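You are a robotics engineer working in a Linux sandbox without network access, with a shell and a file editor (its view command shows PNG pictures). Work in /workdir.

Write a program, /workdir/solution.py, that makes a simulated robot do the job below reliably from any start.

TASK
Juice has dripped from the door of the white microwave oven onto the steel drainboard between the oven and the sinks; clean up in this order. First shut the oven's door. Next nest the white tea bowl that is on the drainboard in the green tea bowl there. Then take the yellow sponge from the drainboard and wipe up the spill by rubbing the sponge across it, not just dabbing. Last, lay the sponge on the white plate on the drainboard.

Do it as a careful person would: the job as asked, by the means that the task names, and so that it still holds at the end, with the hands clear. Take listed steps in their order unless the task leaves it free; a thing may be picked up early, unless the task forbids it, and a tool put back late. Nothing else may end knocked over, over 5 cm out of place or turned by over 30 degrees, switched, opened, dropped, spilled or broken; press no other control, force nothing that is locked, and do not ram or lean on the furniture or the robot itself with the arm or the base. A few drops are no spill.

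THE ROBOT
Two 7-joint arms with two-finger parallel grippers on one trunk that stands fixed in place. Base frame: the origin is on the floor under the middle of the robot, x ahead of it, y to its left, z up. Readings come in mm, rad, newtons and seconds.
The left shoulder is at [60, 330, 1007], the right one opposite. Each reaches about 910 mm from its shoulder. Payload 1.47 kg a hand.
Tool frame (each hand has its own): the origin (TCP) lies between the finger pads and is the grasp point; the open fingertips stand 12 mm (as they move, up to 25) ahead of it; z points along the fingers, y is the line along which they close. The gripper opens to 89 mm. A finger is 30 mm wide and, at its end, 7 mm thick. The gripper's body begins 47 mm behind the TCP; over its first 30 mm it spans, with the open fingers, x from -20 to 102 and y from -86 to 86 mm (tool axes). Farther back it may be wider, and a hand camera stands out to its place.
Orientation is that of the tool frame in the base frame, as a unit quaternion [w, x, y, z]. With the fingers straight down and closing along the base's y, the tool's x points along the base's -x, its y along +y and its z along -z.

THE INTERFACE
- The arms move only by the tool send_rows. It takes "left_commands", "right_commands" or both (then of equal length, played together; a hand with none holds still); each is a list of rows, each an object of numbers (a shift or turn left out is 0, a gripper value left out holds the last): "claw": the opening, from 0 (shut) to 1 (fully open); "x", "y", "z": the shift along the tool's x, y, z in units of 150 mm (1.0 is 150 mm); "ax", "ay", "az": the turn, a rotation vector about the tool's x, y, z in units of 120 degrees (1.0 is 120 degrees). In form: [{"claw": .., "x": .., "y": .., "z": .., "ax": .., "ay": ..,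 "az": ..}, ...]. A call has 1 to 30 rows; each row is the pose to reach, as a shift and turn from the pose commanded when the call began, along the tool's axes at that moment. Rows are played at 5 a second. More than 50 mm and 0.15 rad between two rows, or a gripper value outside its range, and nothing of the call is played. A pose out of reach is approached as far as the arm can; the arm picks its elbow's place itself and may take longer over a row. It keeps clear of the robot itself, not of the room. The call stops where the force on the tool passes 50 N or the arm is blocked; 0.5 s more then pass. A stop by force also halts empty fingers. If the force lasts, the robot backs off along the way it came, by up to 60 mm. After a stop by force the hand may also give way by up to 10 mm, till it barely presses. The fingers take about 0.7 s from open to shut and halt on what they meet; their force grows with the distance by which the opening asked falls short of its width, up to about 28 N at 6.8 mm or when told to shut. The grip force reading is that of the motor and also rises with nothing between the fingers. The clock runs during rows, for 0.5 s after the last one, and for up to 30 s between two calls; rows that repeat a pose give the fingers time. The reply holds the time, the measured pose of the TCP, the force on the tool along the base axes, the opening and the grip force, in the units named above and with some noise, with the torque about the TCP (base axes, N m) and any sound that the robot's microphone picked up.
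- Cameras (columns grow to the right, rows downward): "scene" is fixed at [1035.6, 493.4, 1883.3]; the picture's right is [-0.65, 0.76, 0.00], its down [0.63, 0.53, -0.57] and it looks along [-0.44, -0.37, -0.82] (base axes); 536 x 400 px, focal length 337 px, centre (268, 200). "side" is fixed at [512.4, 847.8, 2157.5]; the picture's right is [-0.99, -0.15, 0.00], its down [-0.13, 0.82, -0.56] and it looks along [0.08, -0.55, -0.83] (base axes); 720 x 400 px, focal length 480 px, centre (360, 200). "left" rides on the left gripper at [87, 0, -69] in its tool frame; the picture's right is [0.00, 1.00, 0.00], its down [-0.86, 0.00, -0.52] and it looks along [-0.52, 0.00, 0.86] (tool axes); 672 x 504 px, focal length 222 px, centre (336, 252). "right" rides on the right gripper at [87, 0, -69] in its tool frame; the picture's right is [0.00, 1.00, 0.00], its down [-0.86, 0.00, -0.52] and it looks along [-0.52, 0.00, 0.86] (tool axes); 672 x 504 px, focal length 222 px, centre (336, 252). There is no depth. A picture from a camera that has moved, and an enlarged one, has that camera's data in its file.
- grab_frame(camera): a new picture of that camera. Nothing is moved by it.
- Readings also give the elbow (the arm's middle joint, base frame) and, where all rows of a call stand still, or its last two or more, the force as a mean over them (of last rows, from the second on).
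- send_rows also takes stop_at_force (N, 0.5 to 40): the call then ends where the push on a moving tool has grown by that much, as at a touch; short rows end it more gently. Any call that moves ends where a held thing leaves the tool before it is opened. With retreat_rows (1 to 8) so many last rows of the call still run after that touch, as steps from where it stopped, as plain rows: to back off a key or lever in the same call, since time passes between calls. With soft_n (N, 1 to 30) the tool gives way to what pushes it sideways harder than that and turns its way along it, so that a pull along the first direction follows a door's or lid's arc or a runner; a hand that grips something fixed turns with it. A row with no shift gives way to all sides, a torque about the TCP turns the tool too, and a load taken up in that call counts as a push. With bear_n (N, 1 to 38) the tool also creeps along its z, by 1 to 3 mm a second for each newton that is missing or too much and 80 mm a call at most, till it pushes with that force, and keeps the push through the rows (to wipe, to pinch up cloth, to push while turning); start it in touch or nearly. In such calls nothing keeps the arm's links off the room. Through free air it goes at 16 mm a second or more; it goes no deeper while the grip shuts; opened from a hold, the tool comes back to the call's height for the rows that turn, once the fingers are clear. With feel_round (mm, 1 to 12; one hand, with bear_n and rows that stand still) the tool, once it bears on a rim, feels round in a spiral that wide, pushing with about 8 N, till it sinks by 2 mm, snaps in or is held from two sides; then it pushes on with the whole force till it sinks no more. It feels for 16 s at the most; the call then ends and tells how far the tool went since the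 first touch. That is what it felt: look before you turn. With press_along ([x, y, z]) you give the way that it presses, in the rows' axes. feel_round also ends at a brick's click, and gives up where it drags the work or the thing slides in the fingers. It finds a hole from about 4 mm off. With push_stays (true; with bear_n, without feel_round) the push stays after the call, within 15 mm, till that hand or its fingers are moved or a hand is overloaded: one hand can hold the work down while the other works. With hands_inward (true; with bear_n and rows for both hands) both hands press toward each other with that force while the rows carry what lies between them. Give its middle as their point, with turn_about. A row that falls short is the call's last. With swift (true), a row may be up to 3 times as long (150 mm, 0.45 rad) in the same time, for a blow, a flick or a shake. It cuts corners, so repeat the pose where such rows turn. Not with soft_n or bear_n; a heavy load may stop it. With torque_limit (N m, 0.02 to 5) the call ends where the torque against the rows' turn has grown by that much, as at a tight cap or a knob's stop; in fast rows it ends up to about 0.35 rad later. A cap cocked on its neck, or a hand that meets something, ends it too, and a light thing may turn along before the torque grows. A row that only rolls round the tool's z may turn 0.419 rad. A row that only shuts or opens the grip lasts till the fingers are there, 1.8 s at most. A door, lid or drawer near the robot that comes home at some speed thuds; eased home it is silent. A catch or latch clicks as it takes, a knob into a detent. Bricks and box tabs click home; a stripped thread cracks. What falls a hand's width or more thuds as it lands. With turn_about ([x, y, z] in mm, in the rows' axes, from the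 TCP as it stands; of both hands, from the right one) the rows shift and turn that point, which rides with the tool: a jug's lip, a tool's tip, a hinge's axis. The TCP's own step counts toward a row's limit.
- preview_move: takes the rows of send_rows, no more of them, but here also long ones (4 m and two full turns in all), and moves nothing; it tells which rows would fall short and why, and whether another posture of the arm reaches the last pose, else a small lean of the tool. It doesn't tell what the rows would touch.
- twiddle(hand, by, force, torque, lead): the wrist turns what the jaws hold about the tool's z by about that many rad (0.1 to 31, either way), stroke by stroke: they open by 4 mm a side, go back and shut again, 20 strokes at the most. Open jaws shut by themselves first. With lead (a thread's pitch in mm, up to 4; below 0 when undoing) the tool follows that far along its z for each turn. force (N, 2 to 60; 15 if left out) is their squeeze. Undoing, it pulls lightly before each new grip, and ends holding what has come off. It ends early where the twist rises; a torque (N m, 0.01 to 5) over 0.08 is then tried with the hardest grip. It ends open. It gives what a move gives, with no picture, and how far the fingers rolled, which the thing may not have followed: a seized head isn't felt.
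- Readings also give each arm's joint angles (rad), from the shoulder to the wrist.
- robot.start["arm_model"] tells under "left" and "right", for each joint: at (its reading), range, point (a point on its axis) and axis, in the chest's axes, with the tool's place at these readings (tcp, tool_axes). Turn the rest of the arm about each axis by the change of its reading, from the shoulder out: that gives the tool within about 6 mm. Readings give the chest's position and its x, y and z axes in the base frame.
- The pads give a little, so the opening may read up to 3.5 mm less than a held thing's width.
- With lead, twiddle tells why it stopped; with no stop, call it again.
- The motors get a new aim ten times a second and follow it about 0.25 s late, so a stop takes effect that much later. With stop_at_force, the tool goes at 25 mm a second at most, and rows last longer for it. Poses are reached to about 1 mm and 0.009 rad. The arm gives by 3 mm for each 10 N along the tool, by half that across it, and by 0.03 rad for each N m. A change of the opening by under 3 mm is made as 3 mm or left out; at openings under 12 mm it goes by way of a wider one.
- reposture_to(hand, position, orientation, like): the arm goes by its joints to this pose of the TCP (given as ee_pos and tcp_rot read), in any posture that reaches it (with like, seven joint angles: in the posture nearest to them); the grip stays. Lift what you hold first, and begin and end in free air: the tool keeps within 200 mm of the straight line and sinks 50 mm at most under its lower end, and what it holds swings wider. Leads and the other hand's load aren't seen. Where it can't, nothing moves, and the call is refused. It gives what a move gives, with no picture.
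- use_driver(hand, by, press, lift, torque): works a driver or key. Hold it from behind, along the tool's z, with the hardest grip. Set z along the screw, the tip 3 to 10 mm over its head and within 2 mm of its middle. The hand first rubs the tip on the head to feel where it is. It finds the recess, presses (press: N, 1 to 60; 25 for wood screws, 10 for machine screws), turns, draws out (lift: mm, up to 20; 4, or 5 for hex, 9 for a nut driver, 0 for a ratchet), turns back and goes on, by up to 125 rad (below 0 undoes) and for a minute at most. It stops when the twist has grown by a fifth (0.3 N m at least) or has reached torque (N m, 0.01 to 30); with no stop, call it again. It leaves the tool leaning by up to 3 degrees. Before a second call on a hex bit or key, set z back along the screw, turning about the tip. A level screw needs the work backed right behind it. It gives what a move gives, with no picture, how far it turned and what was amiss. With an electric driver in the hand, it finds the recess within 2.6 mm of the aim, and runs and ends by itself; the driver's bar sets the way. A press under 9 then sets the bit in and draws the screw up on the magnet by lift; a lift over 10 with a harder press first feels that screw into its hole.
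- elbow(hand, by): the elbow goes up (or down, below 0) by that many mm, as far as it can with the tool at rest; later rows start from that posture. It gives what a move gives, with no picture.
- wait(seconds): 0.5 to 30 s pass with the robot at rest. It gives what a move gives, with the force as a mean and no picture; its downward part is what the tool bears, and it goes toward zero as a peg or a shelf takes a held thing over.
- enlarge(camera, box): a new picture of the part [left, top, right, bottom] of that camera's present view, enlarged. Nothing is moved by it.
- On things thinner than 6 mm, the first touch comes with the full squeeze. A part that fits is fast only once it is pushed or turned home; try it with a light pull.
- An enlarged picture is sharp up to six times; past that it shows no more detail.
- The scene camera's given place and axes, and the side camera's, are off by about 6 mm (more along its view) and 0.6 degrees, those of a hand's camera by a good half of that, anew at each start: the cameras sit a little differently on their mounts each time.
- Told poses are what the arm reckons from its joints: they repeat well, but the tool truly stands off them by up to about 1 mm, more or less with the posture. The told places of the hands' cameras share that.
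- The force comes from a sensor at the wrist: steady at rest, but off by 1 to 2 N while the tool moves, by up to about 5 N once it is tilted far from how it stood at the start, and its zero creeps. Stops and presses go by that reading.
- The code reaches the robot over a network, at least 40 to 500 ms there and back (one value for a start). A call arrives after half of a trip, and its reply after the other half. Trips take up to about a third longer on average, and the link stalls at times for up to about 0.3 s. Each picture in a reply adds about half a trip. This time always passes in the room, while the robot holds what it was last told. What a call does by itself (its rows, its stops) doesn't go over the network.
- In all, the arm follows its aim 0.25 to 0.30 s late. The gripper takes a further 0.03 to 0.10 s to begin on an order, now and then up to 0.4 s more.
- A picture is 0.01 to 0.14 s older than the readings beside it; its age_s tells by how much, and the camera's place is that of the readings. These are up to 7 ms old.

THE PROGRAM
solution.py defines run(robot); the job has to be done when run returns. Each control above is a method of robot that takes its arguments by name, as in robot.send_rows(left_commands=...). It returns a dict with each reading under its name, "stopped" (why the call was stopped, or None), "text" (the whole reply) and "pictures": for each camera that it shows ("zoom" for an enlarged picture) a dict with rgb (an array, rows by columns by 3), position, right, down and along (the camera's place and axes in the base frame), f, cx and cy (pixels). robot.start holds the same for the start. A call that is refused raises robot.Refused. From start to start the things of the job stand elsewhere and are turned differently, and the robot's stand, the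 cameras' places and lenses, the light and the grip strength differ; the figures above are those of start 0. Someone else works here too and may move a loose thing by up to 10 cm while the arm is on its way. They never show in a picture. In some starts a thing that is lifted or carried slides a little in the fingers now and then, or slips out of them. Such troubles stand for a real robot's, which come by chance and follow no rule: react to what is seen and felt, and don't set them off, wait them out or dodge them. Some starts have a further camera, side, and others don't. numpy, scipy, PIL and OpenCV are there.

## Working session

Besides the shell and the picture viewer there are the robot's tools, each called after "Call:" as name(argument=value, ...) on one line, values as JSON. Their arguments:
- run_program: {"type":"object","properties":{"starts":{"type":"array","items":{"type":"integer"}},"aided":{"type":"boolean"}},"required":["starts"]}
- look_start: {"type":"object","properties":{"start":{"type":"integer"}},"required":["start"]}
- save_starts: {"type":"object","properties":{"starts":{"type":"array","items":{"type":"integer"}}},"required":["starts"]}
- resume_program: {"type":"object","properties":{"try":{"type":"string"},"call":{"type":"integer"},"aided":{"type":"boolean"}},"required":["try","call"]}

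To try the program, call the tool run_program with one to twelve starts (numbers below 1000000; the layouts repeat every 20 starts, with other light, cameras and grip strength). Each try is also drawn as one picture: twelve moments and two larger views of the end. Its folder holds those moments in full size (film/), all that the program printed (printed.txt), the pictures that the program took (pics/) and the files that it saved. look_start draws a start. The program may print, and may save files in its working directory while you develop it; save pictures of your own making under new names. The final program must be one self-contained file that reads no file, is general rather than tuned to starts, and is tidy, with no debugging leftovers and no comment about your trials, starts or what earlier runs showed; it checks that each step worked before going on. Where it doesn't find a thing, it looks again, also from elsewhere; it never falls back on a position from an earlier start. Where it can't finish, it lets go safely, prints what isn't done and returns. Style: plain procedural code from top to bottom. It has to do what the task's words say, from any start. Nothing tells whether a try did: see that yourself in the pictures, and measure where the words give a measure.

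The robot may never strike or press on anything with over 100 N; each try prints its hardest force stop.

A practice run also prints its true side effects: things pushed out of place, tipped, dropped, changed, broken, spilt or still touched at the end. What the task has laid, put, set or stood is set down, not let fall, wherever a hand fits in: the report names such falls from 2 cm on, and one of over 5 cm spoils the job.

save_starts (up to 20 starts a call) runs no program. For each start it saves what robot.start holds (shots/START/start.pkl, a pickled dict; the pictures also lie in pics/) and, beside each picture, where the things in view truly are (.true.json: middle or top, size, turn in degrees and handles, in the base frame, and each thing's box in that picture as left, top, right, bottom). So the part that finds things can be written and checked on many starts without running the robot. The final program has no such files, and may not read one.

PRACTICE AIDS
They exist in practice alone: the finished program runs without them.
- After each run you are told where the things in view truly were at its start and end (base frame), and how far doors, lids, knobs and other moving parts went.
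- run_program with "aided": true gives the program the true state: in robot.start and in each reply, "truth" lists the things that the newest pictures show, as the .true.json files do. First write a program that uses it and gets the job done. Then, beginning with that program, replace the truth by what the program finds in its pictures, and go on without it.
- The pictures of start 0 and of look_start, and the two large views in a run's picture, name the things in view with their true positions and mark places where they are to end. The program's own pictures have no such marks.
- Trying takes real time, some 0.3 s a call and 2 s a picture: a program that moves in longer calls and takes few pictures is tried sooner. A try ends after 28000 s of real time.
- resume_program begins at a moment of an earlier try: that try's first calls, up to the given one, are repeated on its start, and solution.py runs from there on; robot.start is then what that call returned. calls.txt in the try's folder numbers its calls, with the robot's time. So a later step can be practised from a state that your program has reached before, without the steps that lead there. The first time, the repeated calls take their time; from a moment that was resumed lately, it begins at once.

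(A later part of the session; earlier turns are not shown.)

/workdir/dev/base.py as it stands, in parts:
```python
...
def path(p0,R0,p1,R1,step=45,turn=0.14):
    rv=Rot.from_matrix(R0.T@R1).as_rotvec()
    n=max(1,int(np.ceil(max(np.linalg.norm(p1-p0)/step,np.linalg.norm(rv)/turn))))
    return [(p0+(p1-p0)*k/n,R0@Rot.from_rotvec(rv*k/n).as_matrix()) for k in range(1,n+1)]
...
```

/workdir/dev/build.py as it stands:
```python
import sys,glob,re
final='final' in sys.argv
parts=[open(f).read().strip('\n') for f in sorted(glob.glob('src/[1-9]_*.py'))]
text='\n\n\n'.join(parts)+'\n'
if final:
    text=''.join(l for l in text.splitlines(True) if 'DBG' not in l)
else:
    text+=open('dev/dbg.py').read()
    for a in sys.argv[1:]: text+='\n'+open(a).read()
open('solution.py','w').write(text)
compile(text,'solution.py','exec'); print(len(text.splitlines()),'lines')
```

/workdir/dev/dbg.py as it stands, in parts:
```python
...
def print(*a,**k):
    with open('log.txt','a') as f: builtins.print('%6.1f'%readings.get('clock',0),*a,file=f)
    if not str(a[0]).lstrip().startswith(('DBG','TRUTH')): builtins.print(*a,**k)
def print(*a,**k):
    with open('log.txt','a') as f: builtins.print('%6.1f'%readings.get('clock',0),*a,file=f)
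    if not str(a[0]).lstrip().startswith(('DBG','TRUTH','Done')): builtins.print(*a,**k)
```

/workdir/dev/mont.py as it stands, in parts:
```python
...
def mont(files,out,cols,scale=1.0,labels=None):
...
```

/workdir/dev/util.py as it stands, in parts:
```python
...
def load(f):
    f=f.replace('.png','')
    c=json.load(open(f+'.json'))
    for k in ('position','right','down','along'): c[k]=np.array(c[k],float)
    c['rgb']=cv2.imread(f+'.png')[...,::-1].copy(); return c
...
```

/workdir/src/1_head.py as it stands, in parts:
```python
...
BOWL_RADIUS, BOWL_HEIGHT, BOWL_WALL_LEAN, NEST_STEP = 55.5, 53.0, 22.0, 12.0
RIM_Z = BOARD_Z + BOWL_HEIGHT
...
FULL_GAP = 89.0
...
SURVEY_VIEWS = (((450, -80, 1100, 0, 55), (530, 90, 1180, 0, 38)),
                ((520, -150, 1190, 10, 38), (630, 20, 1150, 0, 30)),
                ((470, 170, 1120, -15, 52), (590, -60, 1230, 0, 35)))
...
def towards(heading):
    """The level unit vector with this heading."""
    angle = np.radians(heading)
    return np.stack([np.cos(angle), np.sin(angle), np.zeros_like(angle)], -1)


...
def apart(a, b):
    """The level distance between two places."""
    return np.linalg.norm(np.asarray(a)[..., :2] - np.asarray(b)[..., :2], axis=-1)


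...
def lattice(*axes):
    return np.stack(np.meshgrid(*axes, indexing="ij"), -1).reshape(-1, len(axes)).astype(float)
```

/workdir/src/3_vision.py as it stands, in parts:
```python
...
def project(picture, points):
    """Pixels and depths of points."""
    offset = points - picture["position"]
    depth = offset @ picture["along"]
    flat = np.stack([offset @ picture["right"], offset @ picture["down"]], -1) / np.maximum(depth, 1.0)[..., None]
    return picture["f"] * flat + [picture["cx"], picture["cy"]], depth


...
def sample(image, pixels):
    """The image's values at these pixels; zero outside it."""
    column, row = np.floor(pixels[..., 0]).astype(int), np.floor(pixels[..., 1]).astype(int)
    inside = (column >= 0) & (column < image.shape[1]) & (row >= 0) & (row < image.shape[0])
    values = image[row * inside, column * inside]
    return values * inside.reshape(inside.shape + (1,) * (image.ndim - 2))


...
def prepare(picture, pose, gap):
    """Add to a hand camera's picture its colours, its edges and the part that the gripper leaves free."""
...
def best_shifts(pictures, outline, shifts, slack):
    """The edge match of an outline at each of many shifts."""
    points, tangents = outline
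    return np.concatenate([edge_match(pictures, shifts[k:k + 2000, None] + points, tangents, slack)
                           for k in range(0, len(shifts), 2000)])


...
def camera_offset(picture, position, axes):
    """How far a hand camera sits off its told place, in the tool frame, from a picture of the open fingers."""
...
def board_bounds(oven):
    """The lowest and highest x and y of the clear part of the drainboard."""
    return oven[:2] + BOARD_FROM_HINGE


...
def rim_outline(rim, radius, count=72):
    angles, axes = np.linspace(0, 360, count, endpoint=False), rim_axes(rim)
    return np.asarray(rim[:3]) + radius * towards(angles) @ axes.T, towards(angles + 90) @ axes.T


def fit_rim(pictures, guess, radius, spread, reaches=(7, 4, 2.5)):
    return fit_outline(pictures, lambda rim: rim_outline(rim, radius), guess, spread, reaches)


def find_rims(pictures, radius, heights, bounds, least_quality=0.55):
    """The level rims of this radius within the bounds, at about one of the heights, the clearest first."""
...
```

View /workdir/dev/ba024.png

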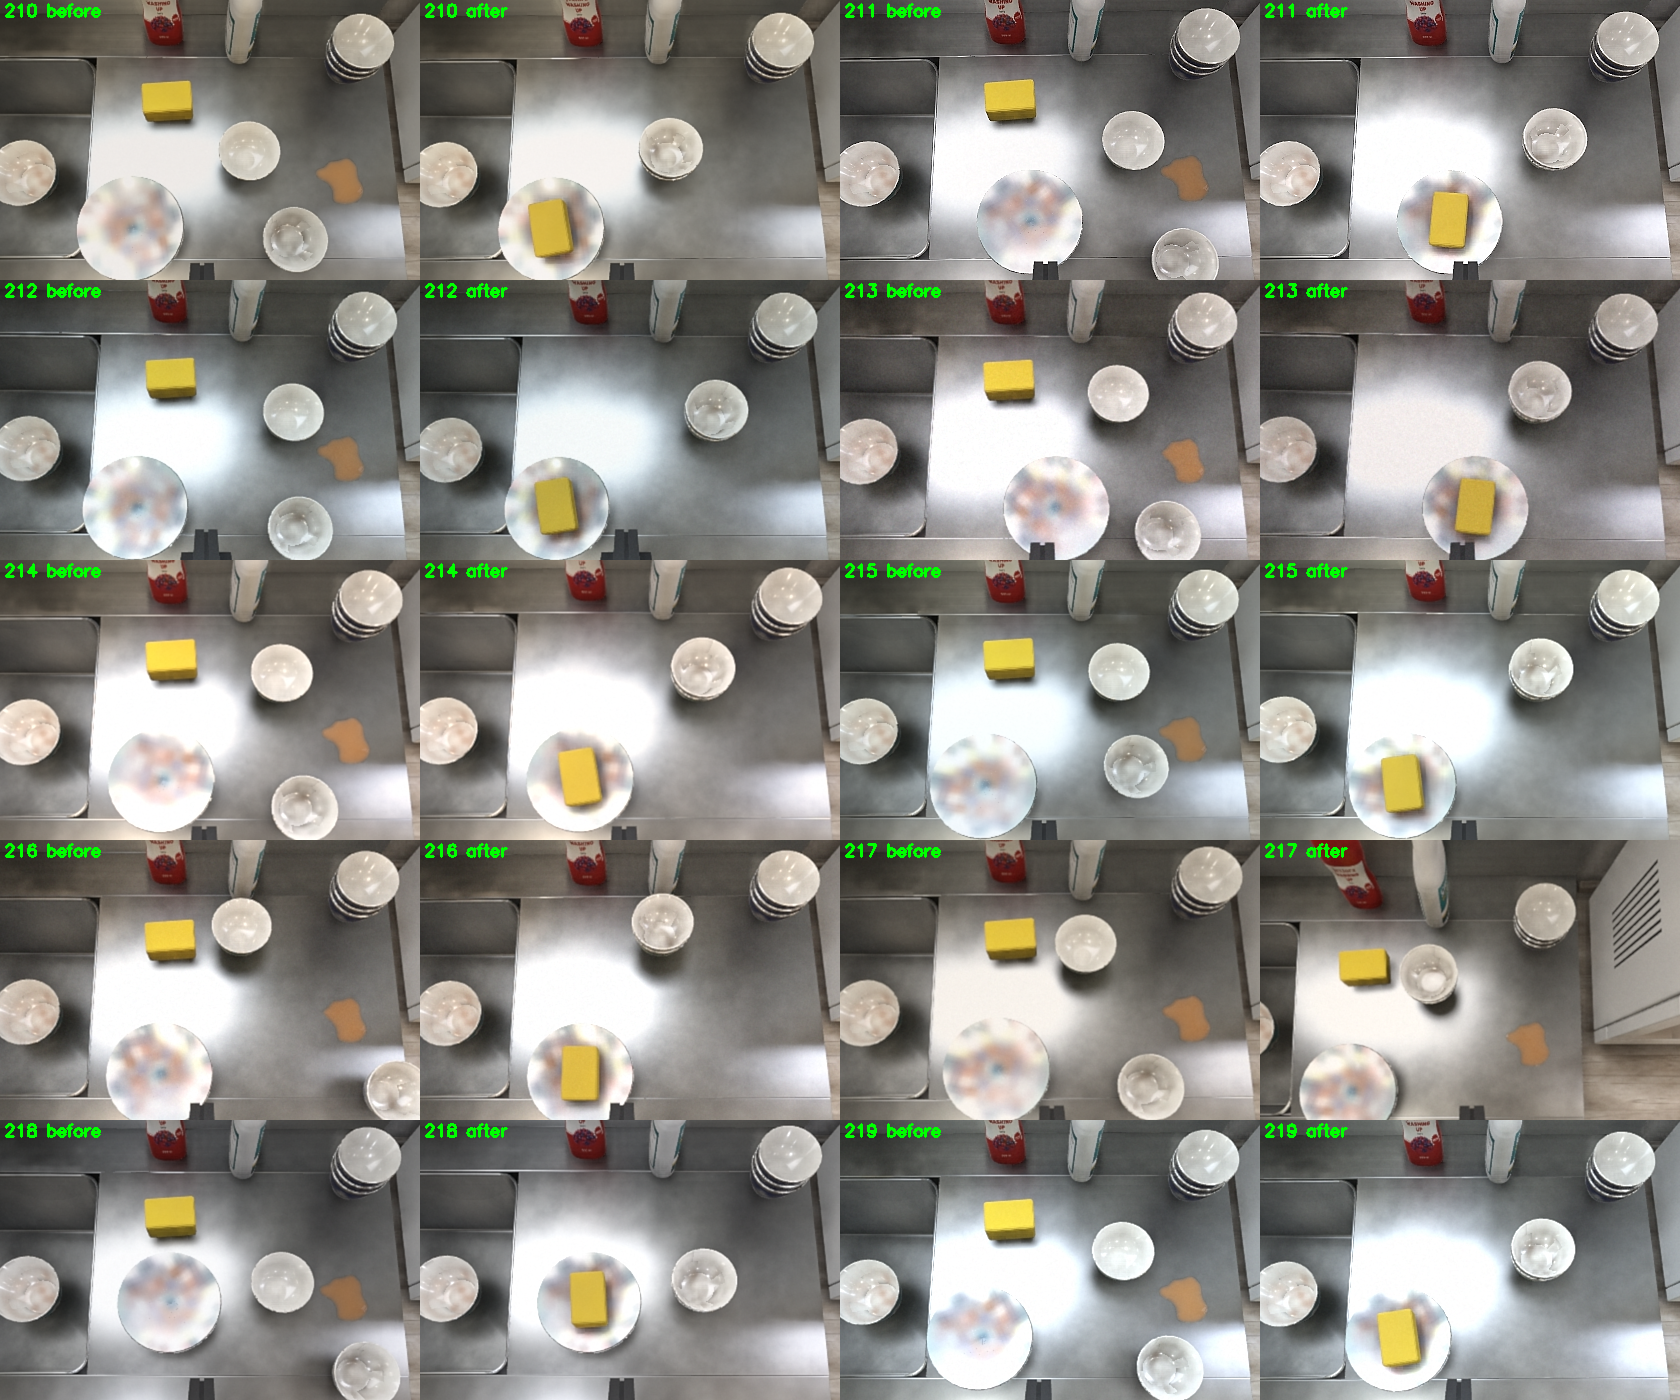

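View /workdir/dev/ba016.png

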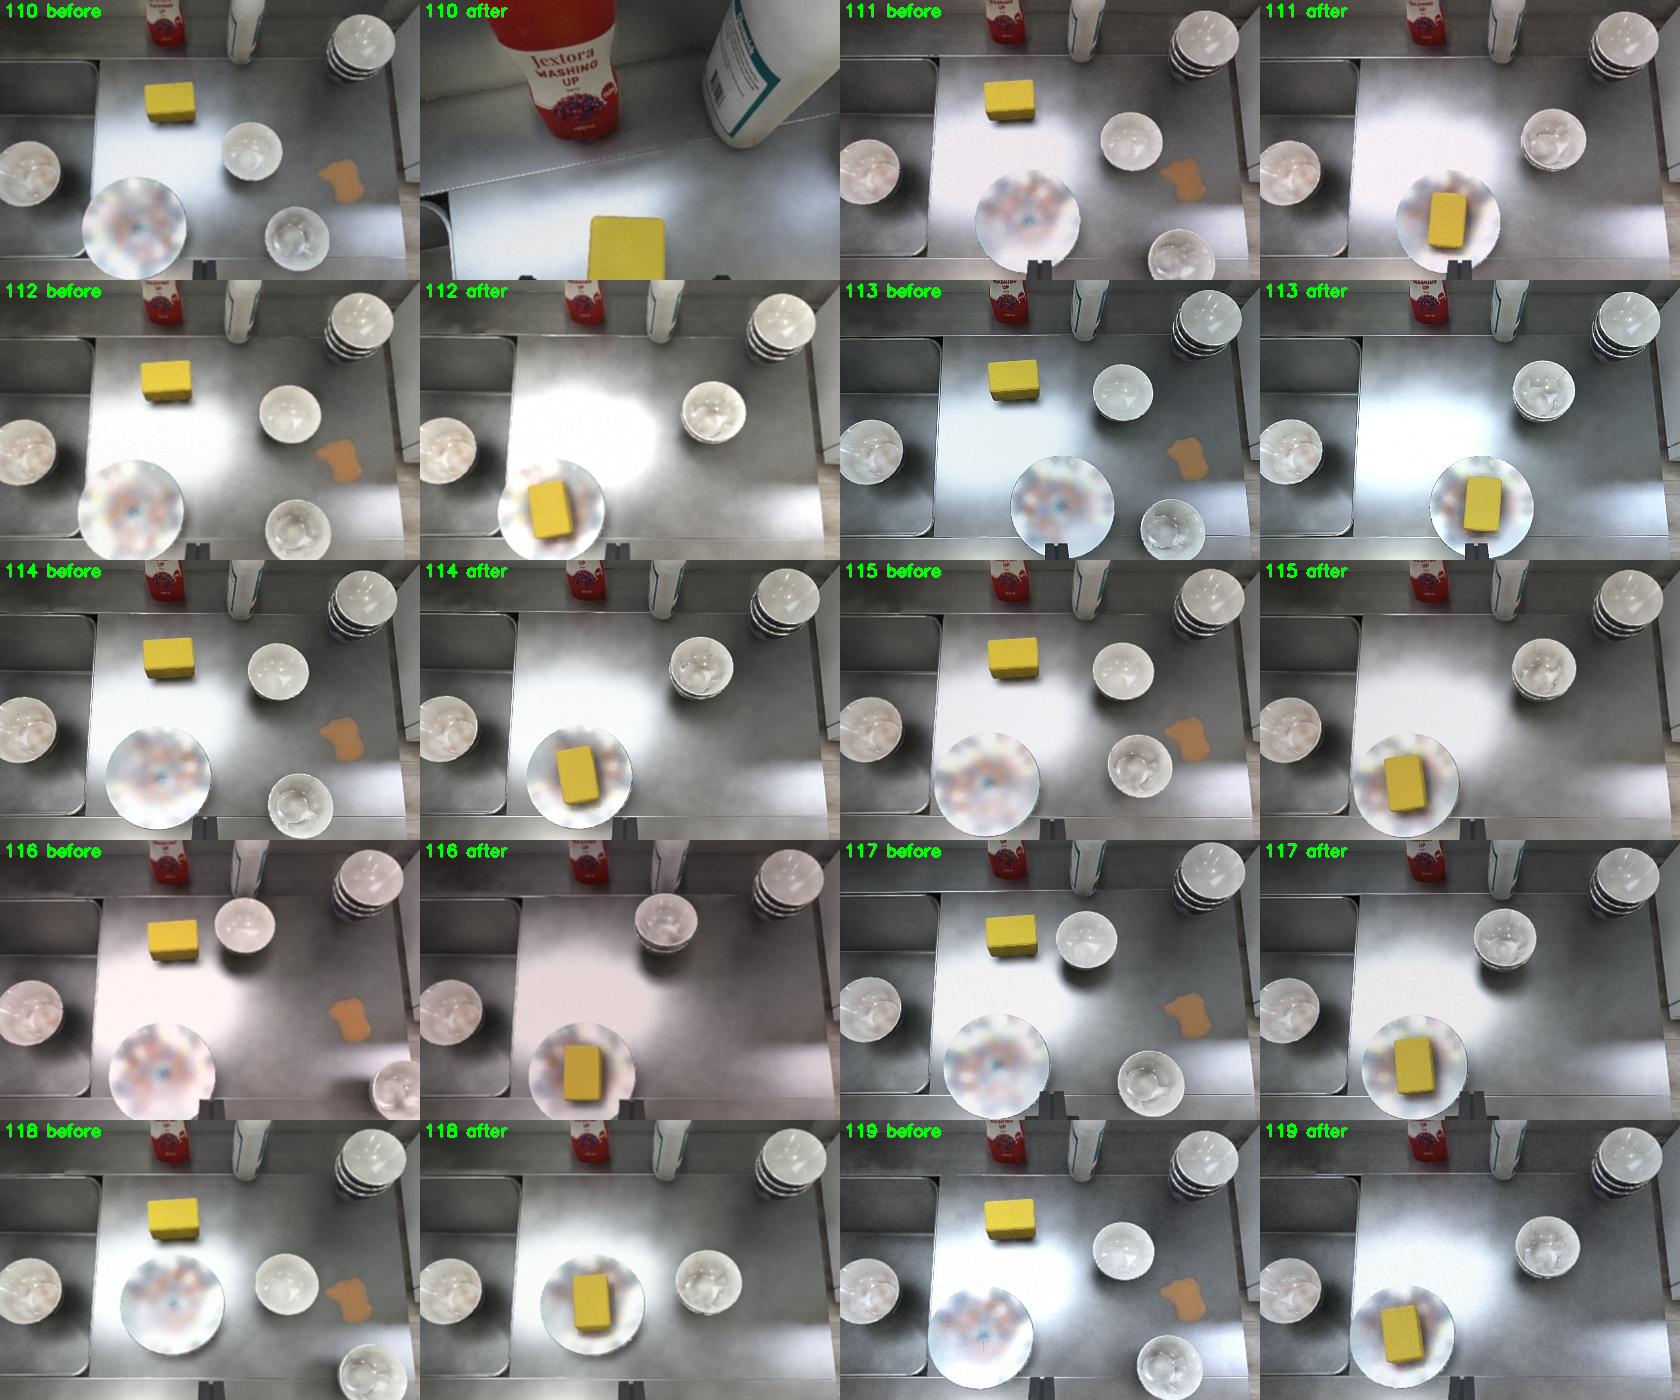

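```bash
cd /workdir && cat dev/dbg.py; cat dev/util.py; cat dev/mont.py; cat runs/024_start217/pics/068_left.json; cat dev/t110.py
```

```text
np.set_printoptions(precision=1,suppress=True,linewidth=200,legacy='1.21')
_last={}
def dbg_truth(reply):
    for t in reply.get('truth',[]):
        if t['name'] not in('tea bowl','sponge','plate'): continue
        c=np.array(t['centre'],float); L=_last.setdefault(t['name'],[])
        key=t.get('id')
        if not L or min(np.linalg.norm(c-x) for x in L)>2.5:
            ax=np.array(t['corners']) if 'corners' in t else None
            print('   TRUTH t',reply.get('clock'),t['name'],t['centre'],'yaw',t.get('yaw'),'tilt',t.get('tilt'),'tcp',np.round(reply.get('left_ee_pos',[0,0,0])))
    for name in ('tea bowl','sponge','plate'):
        now=[np.array(t['centre'],float) for t in reply.get('truth',[]) if t['name']==name]
        if now: _last[name]=now+[x for x in _last.get(name,[]) if min(np.linalg.norm(x-c) for c in now)>111 and name=='tea bowl']
import builtins
def print(*a,**k):
    with open('log.txt','a') as f: builtins.print('%6.1f'%readings.get('clock',0),*a,file=f)
    if not str(a[0]).lstrip().startswith(('DBG','TRUTH')): builtins.print(*a,**k)
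def print(*a,**k):
    with open('log.txt','a') as f: builtins.print('%6.1f'%readings.get('clock',0),*a,file=f)
    if not str(a[0]).lstrip().startswith(('DBG','TRUTH','Done')): builtins.print(*a,**k)
import json,cv2,numpy as np,pickle,glob
def load(f):
    f=f.replace('.png','')
    c=json.load(open(f+'.json'))
    for k in ('position','right','down','along'): c[k]=np.array(c[k],float)
    c['rgb']=cv2.imread(f+'.png')[...,::-1].copy(); return c
def ray(c,u,v):
    d=c['along']+(u-c['cx'])/c['f']*c['right']+(v-c['cy'])/c['f']*c['down']; return d/np.linalg.norm(d)
def onp(c,u,v,val,ax=2):
    d=ray(c,u,v); return c['position']+d*(val-c['position'][ax])/d[ax]
def tri(*obs):
    A=0;b=0
    for c,u,v in obs:
        d=ray(c,u,v);M=np.eye(3)-np.outer(d,d);A=A+M;b=b+M@c['position']
    return np.linalg.solve(A,b)
def proj(c,P):
    d=np.asarray(P,float)-c['position']; z=d@c['along']
    return np.stack([c['cx']+c['f']*(d@c['right'])/z,c['cy']+c['f']*(d@c['down'])/z],-1)
np.set_printoptions(precision=1,suppress=True,linewidth=160)
import sys,cv2,numpy as np
def mont(files,out,cols,scale=1.0,labels=None):
    ims=[cv2.imread(f) if isinstance(f,str) else f for f in files]
    ims=[cv2.resize(i,None,fx=scale,fy=scale,interpolation=cv2.INTER_AREA if scale<1 else cv2.INTER_CUBIC) for i in ims]
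    h=max(i.shape[0] for i in ims);w=max(i.shape[1] for i in ims)
    rows=(len(ims)+cols-1)//cols
    o=np.zeros((rows*h,cols*w,3),np.uint8)
    for k,i in enumerate(ims):
        i=i.copy()
        if labels: cv2.putText(i,str(labels[k]),(4,16),0,0.55,(0,255,0),2)
        o[k//cols*h:k//cols*h+i.shape[0],k%cols*w:k%cols*w+i.shape[1]]=i
    cv2.imwrite(out,o)
if __name__=='__main__':
    mont(sys.argv[4:],sys.argv[1],int(sys.argv[2]),float(sys.argv[3]),labels=[f.replace('shots/','').replace('pics/','')[-28:] for f in sys.argv[4:]])
{"position": [442.4, 129.3, 1211.8], "right": [-0.0011, -1.0, 0.0004], "down": [-0.913, 0.0008, -0.4078], "along": [0.4078, -0.0008, -0.913], "f": 222.2, "cx": 336.0, "cy": 252.0, "age_s": 0.093}def run(robot):
    note(robot.start)
    P=builtins.print
    P(readings['text'][:1500])
    P('spare',reach_to_spare(pose('left')), heading_of(pose('left')[1][:,2]))
    P(robot.start.get('arm_model',{}).get('left',{}).get('range'))
    for d in ((0,0,40),(-30,0,0),(0,-30,0),(0,30,0),(30,0,0)):
        ax=pose('left')[1]
        P(d,robot.preview_move(left_commands=[row(ax.T@np.array(d,float)*k/2) for k in (1,2)])['text'][:600])
```

```bash
cd /workdir && python3 dev/build.py && sed -n 30,75p src/3_vision.py
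```

```text
1315 lines
        cv2.fillConvexPoly(picture["free"], cv2.convexHull(np.round(pixels).astype(np.int32)), 0)


def prepare(picture, pose, gap):
    """Add to a hand camera's picture its colours, its edges and the part that the gripper leaves free."""
    rgb = cv2.GaussianBlur(np.asarray(picture["rgb"], np.float32) / 255, (0, 0), 0.9)
    light = rgb.mean(-1)
    middling = (light > 0.15) & (light < 0.85)
    rgb = np.clip(rgb / np.median(rgb[middling] / light[middling, None], axis=0), 0, 1)  # without the colour cast
    lab = cv2.cvtColor(rgb, cv2.COLOR_RGB2Lab)
    detail = lab - 0.7 * cv2.GaussianBlur(lab, (0, 0), 5)
    slope = np.stack([cv2.Sobel(detail, cv2.CV_32F, 1, 0), cv2.Sobel(detail, cv2.CV_32F, 0, 1)], -1) / 8
    channel = np.linalg.norm(slope, axis=-1).argmax(-1)
    slope = np.take_along_axis(slope, channel[..., None, None], 2)[:, :, 0]
    picture = dict(picture, rgb=rgb, lab=lab, slope=slope, free=np.zeros(lab.shape[:2], np.uint8))
    picture["free"][2:-2, 2:-2] = 1

    position, axes = pose
    half, tip = gap / 2, fingertip(gap)
    finger = lattice([-19, 19], [half - 4, half + 12], [tip + 4, tip - 40])
    root = lattice([-19, 19], [half - 4, half + 22], [tip - 28, tip - 60])
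    links = np.vstack([lattice([-19, 19], [half - 4, half + 20], [tip - 48]), lattice([-19, 19], [0, 88], [-72])])
    for part in (finger, root, links):
        for side in (1, -1):
            hide(picture, position + (part * [1, side, 1]) @ axes.T)
    picture["free"][int(picture["cy"] + 0.77 * picture["f"]):] = 0

    steps = (slope * 40).astype(np.int16)
    edges = cv2.Canny(steps[..., 0].copy(), steps[..., 1].copy(), 36, 80, L2gradient=True) > 0
    way = np.degrees(np.arctan2(slope[..., 1], slope[..., 0]))
    picture["edge_distance"] = np.stack([
        ndimage.distance_transform_edt(~(edges & (np.abs((way - 22.5 * k + 90) % 180 - 90) < 22)))
        for k in range(8)], -1).astype(np.float32)
    return picture


def outline_in(picture, points, tangents):
    """An outline's pixels, its normals in the picture, the size of a pixel there and what of it is in view."""
    pixels, depth = project(picture, points)
    step = project(picture, points + tangents)[0] - pixels
    normals = step[..., ::-1] * [-1, 1] / (np.linalg.norm(step, axis=-1, keepdims=True) + 1e-9)
    return pixels, normals, depth / picture["f"], (sample(picture["free"], pixels) > 0) & (depth > 20)


def edge_match(pictures, points, tangents, slack, in_view=0.4):
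    """How well outlines lie on the pictures' edges, from 0 to 1, with slack in mm."""
```

Call:
run_program(starts=[217], aided=true)

```text
start 217: the program ran to its end; ended at 186 s after 97 calls; force stops 0; side effects: none; picture: runs/025_start217/film.png
truly, at the start (base frame, mm): microwave door middle [650.0, -303.0, 946.0], turned to 30.0 degrees (shut 0.0, open 100.0); tea bowl middle [578.0, 122.0, 877.0], turned 147.0 degrees; tea bowl middle [846.0, 226.0, 877.0], turned -174.0 degrees; sponge middle [880.0, 370.0, 868.0]; plate middle [614.0, 393.0, 864.0], turned -145.0 degrees; microwave power dial middle [710.0, -549.0, 999.0], turned to 180.0 degrees (shut 0.0, open 180.0); microwave timer dial middle [710.0, -549.0, 902.0], turned to 0.0 degrees (shut 0.0, open 300.0)
truly, at the end (base frame, mm): microwave door middle [738.0, -319.0, 946.0], turned to -0.0 degrees (shut 0.0, open 100.0); tea bowl middle [846.0, 226.0, 889.0], turned 154.0 degrees; tea bowl middle [846.0, 226.0, 877.0], turned -174.0 degrees; sponge middle [615.0, 393.0, 877.0]; plate middle [614.0, 393.0, 864.0], turned -145.0 degrees; microwave power dial middle [710.0, -549.0, 999.0], turned to 180.0 degrees (shut 0.0, open 180.0)
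truly, parts that move: microwave door turns from 0 (shut) to 100 (open) degrees: 30 at the start, -0 to 30 on the way, -0 at the end; microwave power dial turns from 0 (shut) to 180 (open) degrees: 180 at the start, 180 to 180 on the way, 180 at the end; microwave timer dial turns from 0 (shut) to 300 (open) degrees: 0 at the start, 0 to 0 on the way, 0 at the end; microwave turntable turns from 0 (shut) to 90 (open) degrees: 0 at the start, 0 to 0 on the way, 0 at the end; samovar switch turns from 0 (shut) to 90 (open) degrees: 0 at the start, 0 to 0 on the way, 0 at the end; samovar tap key turns from 0 (shut) to 90 (open) degrees: 0 at the start, 0 to 0 on the way, 0 at the end; glasswasher start button slides from 0 (shut) to 2 (open) mm: -0 at the start, -0 to -0 on the way, -0 at the end; glasswasher program dial turns from 0 (shut) to 240 (open) degrees: 0 at the start, 0 to 0 on the way, 0 at the end
```

```bash
cd /workdir && grep -E "rim|shades|survey|camera|true|inside" runs/025_start217/log.txt; echo; for f in runs/02[0-3]*/log.txt runs/01[7-9]*/log.txt; do echo $f $(grep shades $f | sed 's/.*\] \[/[/' | head -3); done
```

```text
   1.2 DBG camera [ 1.9 -2.6  1.4] 0.97 0.92
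   3.2 DBG camera [ 0.1 -3.3  6.7] 0.98 0.92
  62.3 DBG rim 97.0 [614.2 390.  876.9] 0.76
  62.3 DBG rim 55.5 [578.8 119.3 903.3] 0.74
  62.3 DBG rim 55.5 [844.6 223.9 902.9] 0.71
  62.3 DBG shades [-0.01, 0.15] [0.03, -0.01]
  62.3 DBG survey [] False
  67.8 DBG rim 55.5 [577.4 120.4 903. ] 0.78
  69.6 DBG rim 55.5 [576.4 120.8 904.1] 0.92
  77.5 DBG rim 55.5 [840.  223.7 903.8] 0.95
  80.5 DBG rim 55.5 [845.1 224.8 902.8] 0.82
  83.9 DBG inside [789.1 233.3 930.7] [790.  233.9 931.2] [ 0.  -0.4 -2.1]
  88.2 DBG true [([846.0, 226.0, 889.0], 0), ([846.0, 226.0, 877.0], 0)]
  95.2 DBG rim 97.0 [614.2 390.2 876.7] 0.79
  95.2 DBG rim 55.5 [845.  224.1 914. ] 0.68
  95.2 DBG shades [0.05] [0.92]
  95.2 DBG survey [] True
 170.8 DBG rim 97.0 [615.1 392.3 879.7] 0.98
 183.5 DBG rim 97.0 [613.8 389.7 877.5] 0.78
 183.5 DBG rim 55.5 [842.6 223.8 915.8] 0.7
 183.5 DBG rim 55.5 [958.5   0.1 928.8] 0.66
 183.5 DBG shades [0.06, -0.02] [1.07, 2.16]
 183.5 DBG survey [] True

runs/020_start67/log.txt [0.07, 2.01, -0.08] [1.15, 1.99]
runs/020_start76/log.txt [0.13, 0.06, 1.94] [0.97, 1.95]
runs/020_start81/log.txt [0.3, 0.48, 2.56] [0.88, 2.01]
runs/021_start64/log.txt [0.37, 0.34, 2.44] [2.15, 0.07] [2.09, 0.05]
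runs/021_start70/log.txt [0.16, 2.16, -0.04] [2.04, 1.23] [2.07, 1.24]
runs/021_start77/log.txt [0.13, 2.17, -0.1] [0.0, 1.99] [2.1, 0.06]
runs/021_start88/log.txt [0.01, 1.94, -0.06] [1.94, 0.01, -0.01] [1.04, 1.99]
runs/022_start70/log.txt [0.17, 2.1, -0.04] [2.0, -0.02] [-0.03, 2.01]
runs/022_start77/log.txt [0.14, 2.15, -0.09] [-0.02, 2.0, -0.04] [0.95, 2.0]
runs/023_start82/log.txt [0.2, 0.04, 2.14] [0.02, 1.98, -0.08] [0.89, 2.02]
runs/023_start85/log.txt [0.2, 0.46, 2.51] [0.91, 2.05]
runs/023_start93/log.txt [0.04, 2.01, -0.06] [1.96, 1.02]
runs/023_start94/log.txt [0.43, -0.0, 2.5] [-0.01, -0.22, 2.08] [0.98, 2.03]
runs/017_start110/log.txt [0.12, -0.02, 2.01] [1.05, 1.98]
runs/019_start110/log.txt [0.15, -0.03, 2.05] [1.08, 1.91] [1.08, 1.88]
runs/019_start130/log.txt [0.06, 2.05, 0.03] [1.02, 1.95] [1.07, 2.0]
runs/019_start78/log.txt [0.13, 0.17, 2.31] [0.98, 2.15] [0.93, 2.09]
runs/019_start89/log.txt [0.06, 0.03, 2.06] [0.99, 2.0] [1.03, 2.04]
```

```bash
cd /workdir && cat > dev/off.py <<'EOF'
import sys,glob,json,builtins,numpy as np,cv2,re
sys.path.insert(0,'dev')
from util import load
src='\n\n\n'.join(open(f).read() for f in sorted(glob.glob('src/[1-9]_*.py')))
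src=''.join(l for l in src.splitlines(True) if 'DBG' not in l)
exec(src)
np.set_printoptions(precision=1,suppress=True,linewidth=200,legacy='1.21')
def tool_of(c):
    a=np.radians(31.2)
    y=c['right']; x=-np.cos(a)*c['down']-np.sin(a)*c['along']; z=np.cross(x,y)
    A=np.stack([x,y,z],1); u,_,v=np.linalg.svd(A); A=u@v
    return c['position']-A@np.array([87,0,-69.]),A
def pic(f,gap=0,off=np.zeros(3)):
    c=load(f); P=tool_of(c)
    return prepare(dict(c,position=c['position']+P[1]@off),P,gap)
def lefts(d): return sorted(glob.glob(d+'/pics/*_left.png'),key=lambda f:int(f.split('/')[-1].split('_')[0]))
def offset(d):
    f=lefts(d)[1]; c=load(f); P=tool_of(c)
    return camera_offset(prepare(c,P,FULL_GAP),*P)
EOF
cat > dev/o217.py <<'EOF'
exec(open('dev/off.py').read())
d='runs/024_start217'
off=offset(d); print(off)
L=lefts(d)
for k,f in enumerate(L): print(k,f[-12:],tool_of(load(f))[0])
B=np.array([[500,-100],[1000,520.]])
for k in [3]+list(range(10,len(L)-1,2)):
    ps=[pic(L[k],0,off),pic(L[k+1],0,off)]
    rims=find_rims(ps,BOWL_RADIUS,RIM_Z+NEST_STEP*np.arange(3),B,0.55)
    print(k,[(r,round(fit_rim(ps,r,BOWL_RADIUS,[20,20,8],(2.5,))[1],2)) for r in rims])
EOF
python3 dev/o217.py
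```

```text
[-0.1 -3.1  6.7]
0 000_left.png [ 362.7  147.5 1185.4]
1 004_left.png [ 362.7  147.5 1185.4]
2 036_left.png [ 430.9   99.8 1050.3]
3 043_left.png [ 449.4  128.  1099.2]
4 045_left.png [ 530.1  298.5 1179.8]
5 048_left.png [502.3 151.3 974. ]
6 050_left.png [514.3 147.  937.1]
7 055_left.png [523.4 142.9 928. ]
8 057_left.png [646.1 204.7 926.3]
9 060_left.png [785.8 233.3 979.6]
10 068_left.png [ 449.5  129.2 1101. ]
11 070_left.png [ 530.8  298.8 1179. ]
12 073_left.png [ 450.8  128.5 1098.2]
13 075_left.png [ 529.4  298.  1180.6]
14 078_left.png [ 519.9   58.3 1189.6]
15 080_left.png [ 630.1  228.8 1150.4]
16 083_left.png [ 469.1  378.3 1120.5]
17 085_left.png [ 589.   147.5 1228.8]
18 089_left.png [ 449.   127.9 1099.5]
19 091_left.png [ 529.7  298.3 1179.7]
20 094_left.png [ 450.4  127.9 1099.1]
21 096_left.png [ 528.8  298.9 1181.2]
22 098_left.png [ 520.    58.  1188.7]
23 101_left.png [ 630.   228.7 1150.5]
24 103_left.png [ 469.   378.5 1119.9]
25 105_left.png [ 590.4  148.3 1229.6]
3 [(array([578.2, 118.8, 903.3]), 0.74), (array([844.5, 223.8, 902.8]), 0.7), (array([863.8, 361.1, 896.4]), 0.67), (array([959.8,  -0.3, 928.4]), 0.63)]
10 [(array([845.5, 224.3, 913.1]), 0.68), (array([960.3,  -0.8, 927.2]), 0.63)]
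12 [(array([834.9, 221.1, 919.8]), 0.72), (array([959.1,  -0.1, 928. ]), 0.65), (array([862.5, 360.7, 895.4]), 0.65)]
14 [(array([842.2, 223. , 917. ]), 0.71), (array([957.3,   0.9, 930.5]), 0.63)]
16 [(array([957.7,   1.2, 930.6]), 0.73), (array([845.2, 224.7, 915.8]), 0.7)]
18 [(array([842.3, 224.3, 899.4]), 0.71), (array([959.3,  -0.3, 928.9]), 0.65), (array([861.3, 358.4, 884.2]), 0.64)]
20 [(array([844.6, 224.3, 914.4]), 0.69), (array([959.4,   0.3, 928.4]), 0.65)]
22 [(array([843. , 223.3, 915.9]), 0.71), (array([957.7,   0.5, 929.6]), 0.64), (array([870. , 360.4, 879.6]), 0.53)]
24 [(array([957.5,   1.5, 930.8]), 0.74), (array([845.3, 224.8, 915.6]), 0.71)]
```

```bash
cd /workdir && ls shots | tr '\n' ' '; echo; ls shots/17 shots/17/pics 2>/dev/null; cat shots/17/pics/*scene.true.json | head -c 1500; nproc; python3 - <<'EOF'
import sys;sys.path.insert(0,'dev')
from mont import mont
import cv2
ims=[cv2.imread('runs/024_start217/pics/%s_left.png'%n)[40:260,200:560] for n in ('068','070','089','091')]
mont(ims,'dev/m1.png',2,2.2)
EOF
```

```text
0 1 10 11 12 13 14 15 16 17 18 19 2 3 4 5 6 7 8 9 
shots/17:
pics
start.pkl

shots/17/pics:
000_left.json
000_left.png
000_left.true.json
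000_right.json
000_right.png
000_right.true.json
000_scene.json
000_scene.png
000_scene.true.json
000_side.json
000_side.png
000_side.true.json
{"time_s": 0.0, "things": [{"name": "microwave door", "centre": [650.0, -303.0, 946.0], "handles": [[532.0, -403.0, 946.0]], "moves": "turns", "axis": [0.0, 0.0, -1.0], "pivot": [724.0, -147.0, 940.0], "now": 30.0, "shut_open": [0.0, 100.0], "box": [298, 210, 357, 378]}, {"name": "tea bowl", "centre": [578.0, 122.0, 877.0], "size": [114.0, 108.0, 53.0], "yaw": 147.0, "tilt": 0, "foot_top_z": [850.0, 903.0], "box": [242, 167, 280, 199]}, {"name": "tea bowl", "centre": [846.0, 226.0, 877.0], "size": [114.0, 108.0, 53.0], "yaw": -174.0, "tilt": 0, "foot_top_z": [850.0, 903.0], "box": [316, 125, 352, 154]}, {"name": "sponge", "centre": [880.0, 370.0, 868.0], "corners": [[853.0, 320.0, 872.0], [914.0, 324.0, 875.0], [907.0, 420.0, 872.0], [846.0, 415.0, 875.0]], "top_z": 885.0, "box": [313, 97, 342, 126]}, {"name": "plate", "centre": [614.0, 393.0, 864.0], "size": [200.0, 190.0, 29.0], "yaw": -145.0, "tilt": 0, "foot_top_z": [850.0, 879.0], "box": [220, 100, 280, 144]}, {"name": "microwave power dial", "centre": [710.0, -549.0, 999.0], "handles": [[710.0, -549.0, 999.0]], "moves": "turns", "axis": [1.0, 0.0, 0.0], "pivot": [724.0, -549.0, 999.0], "now": 180.0, "shut_open": [0.0, 180.0], "box": [391, 365, 411, 386]}, {"name": "microwave timer dial", "centre": [710.0, -549.0, 902.0], "handles": [[710.0, -549.0, 902.0]], "moves": "turns", "axis": [1.0, 0.0, 0.0], "pivot": [724.0, -549.0, 902.0], "now": 0.0, "shut_open": [0.0, 300.0], "box": [383, 380, 402, 398]}]}2
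```

View /workdir/dev/m1.png

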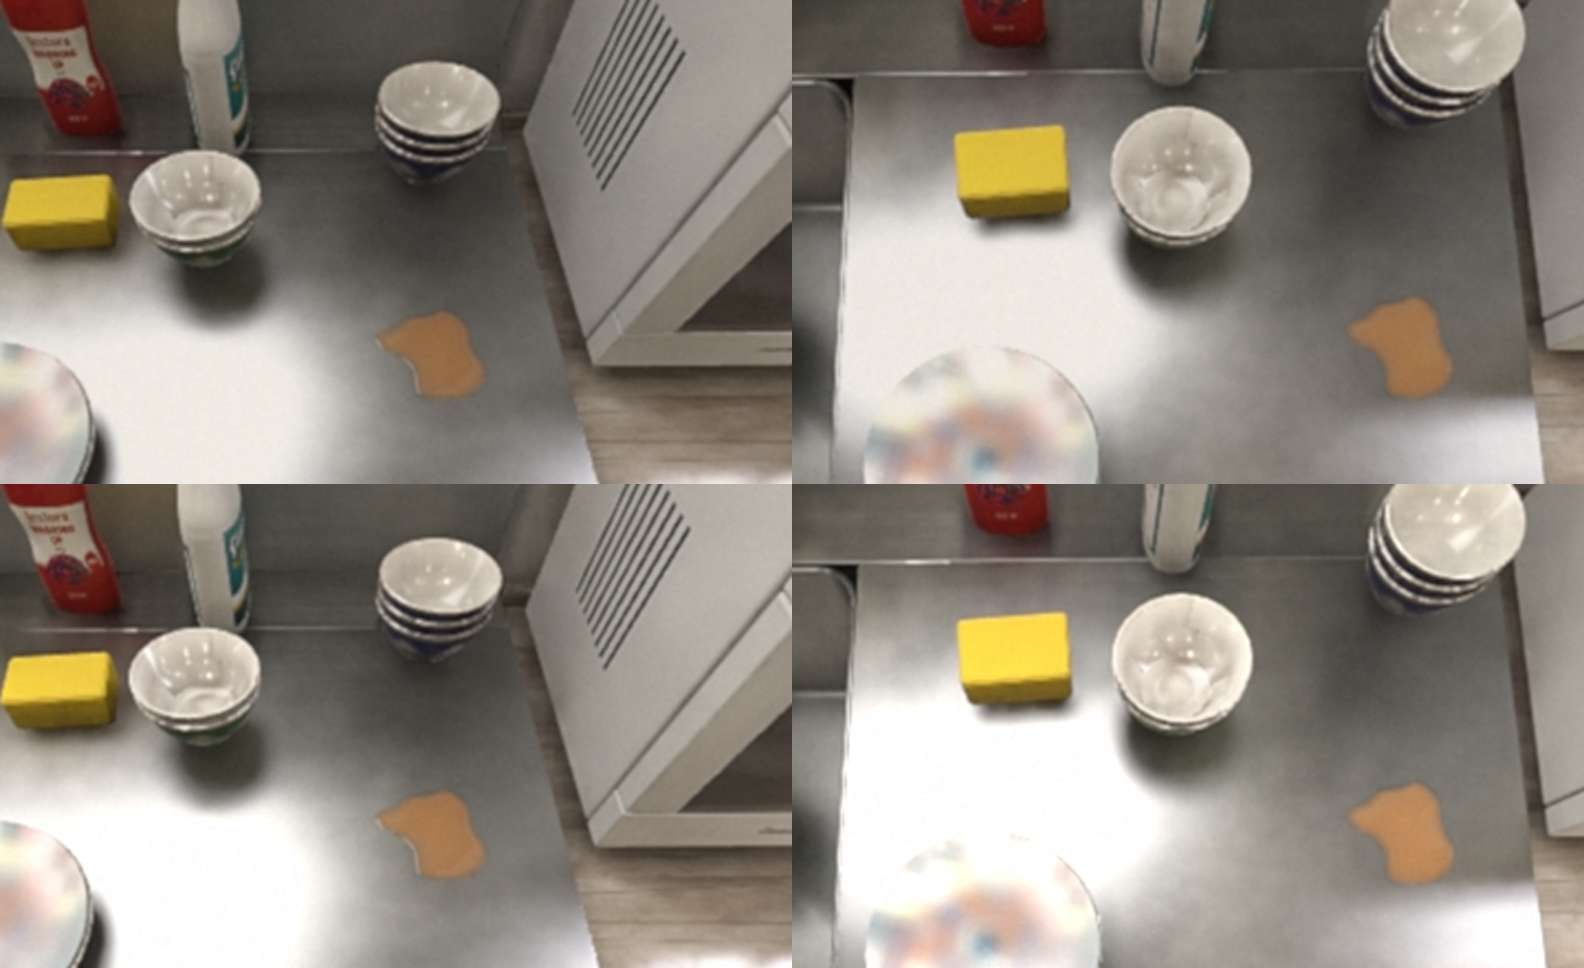

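```bash
cd /workdir && cat > dev/ostat.py <<'EOF'
exec(open('dev/off.py').read())
import pickle,os
from multiprocessing import Pool
def truth(n):
    T=json.load(open(f'shots/{n%20}/pics/000_scene.true.json'))['things']
    return T
def pairs(d):
    L=lefts(d); P=[tool_of(load(f))[0] for f in L]; out=[]
    for k in range(2,len(L)-1):
        for j,pr in enumerate(SURVEY_VIEWS):
            if all(abs(P[k+i][0]-pr[i][0])<6 and abs(P[k+i][2]-pr[i][2])<6 for i in (0,1)): out.append((k,j))
    return L,out
def work(d):
    n=int(d.split('start')[-1]); T=truth(n)
    piv=np.array([t for t in T if t['name']=='microwave door'][0]['pivot'])
    B=board_bounds(piv); off=offset(d)
    if off is None: off=np.zeros(3)
    L,pp=pairs(d); res=[]
    for k,j in pp:
        ps=[pic(L[k],0,off),pic(L[k+1],0,off)]
        bounds=B+[[-20],[20]]
        shifts=lattice(np.arange(bounds[0][0],bounds[1][0],5),np.arange(bounds[0][1],bounds[1][1],5),RIM_Z+NEST_STEP*np.arange(3))
        match=best_shifts(ps,rim_outline((0,0,0),BOWL_RADIUS,32),shifts,7.0)
        fits=[]
        while match.max()>0.55 and len(fits)<18:
            g=shifts[match.argmax()]; m=match.max()
            match[np.linalg.norm(shifts-g,axis=1)<11]=0
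            match[(apart(shifts,g)<25)&(shifts[:,2]==g[2])]=0
            r,q=fit_rim(ps,g,BOWL_RADIUS,[20,20,8])
            single=[fit_rim([p],r,BOWL_RADIUS,[2,2,2],(2.5,2.5)) for p in ps]
            inner=r+np.vstack([rad*towards(np.arange(0,360,15.)) for rad in (15,30,45)])
            lab=np.vstack([sample(p['lab'],project(p,inner)[0])[sample(p['free'],project(p,inner)[0])>0] for p in ps])
            ch=np.hypot(lab[:,1],lab[:,2])
            fits.append(dict(r=r,q=q,m=m,sq=[s[1] for s in single],sr=[s[0] for s in single],L=np.percentile(lab[:,0],[10,50]),ch=np.percentile(ch,[50,90])))
        res.append(dict(d=d,n=n,k=k,j=j,fits=fits,T=T,off=off,B=B))
    return res
if __name__=='__main__':
    ds=sorted(glob.glob('runs/01[56]_*')+glob.glob('runs/02[345]_*'))
    with Pool(2) as p: R=sum(p.map(work,ds),[])
    pickle.dump(R,open('dev/ostat.pkl','wb')); print(len(R))
EOF
time python3 dev/ostat.py
```

```text
108
real	1m1.124s
user	1m43.815s
sys	0m1.244s
```

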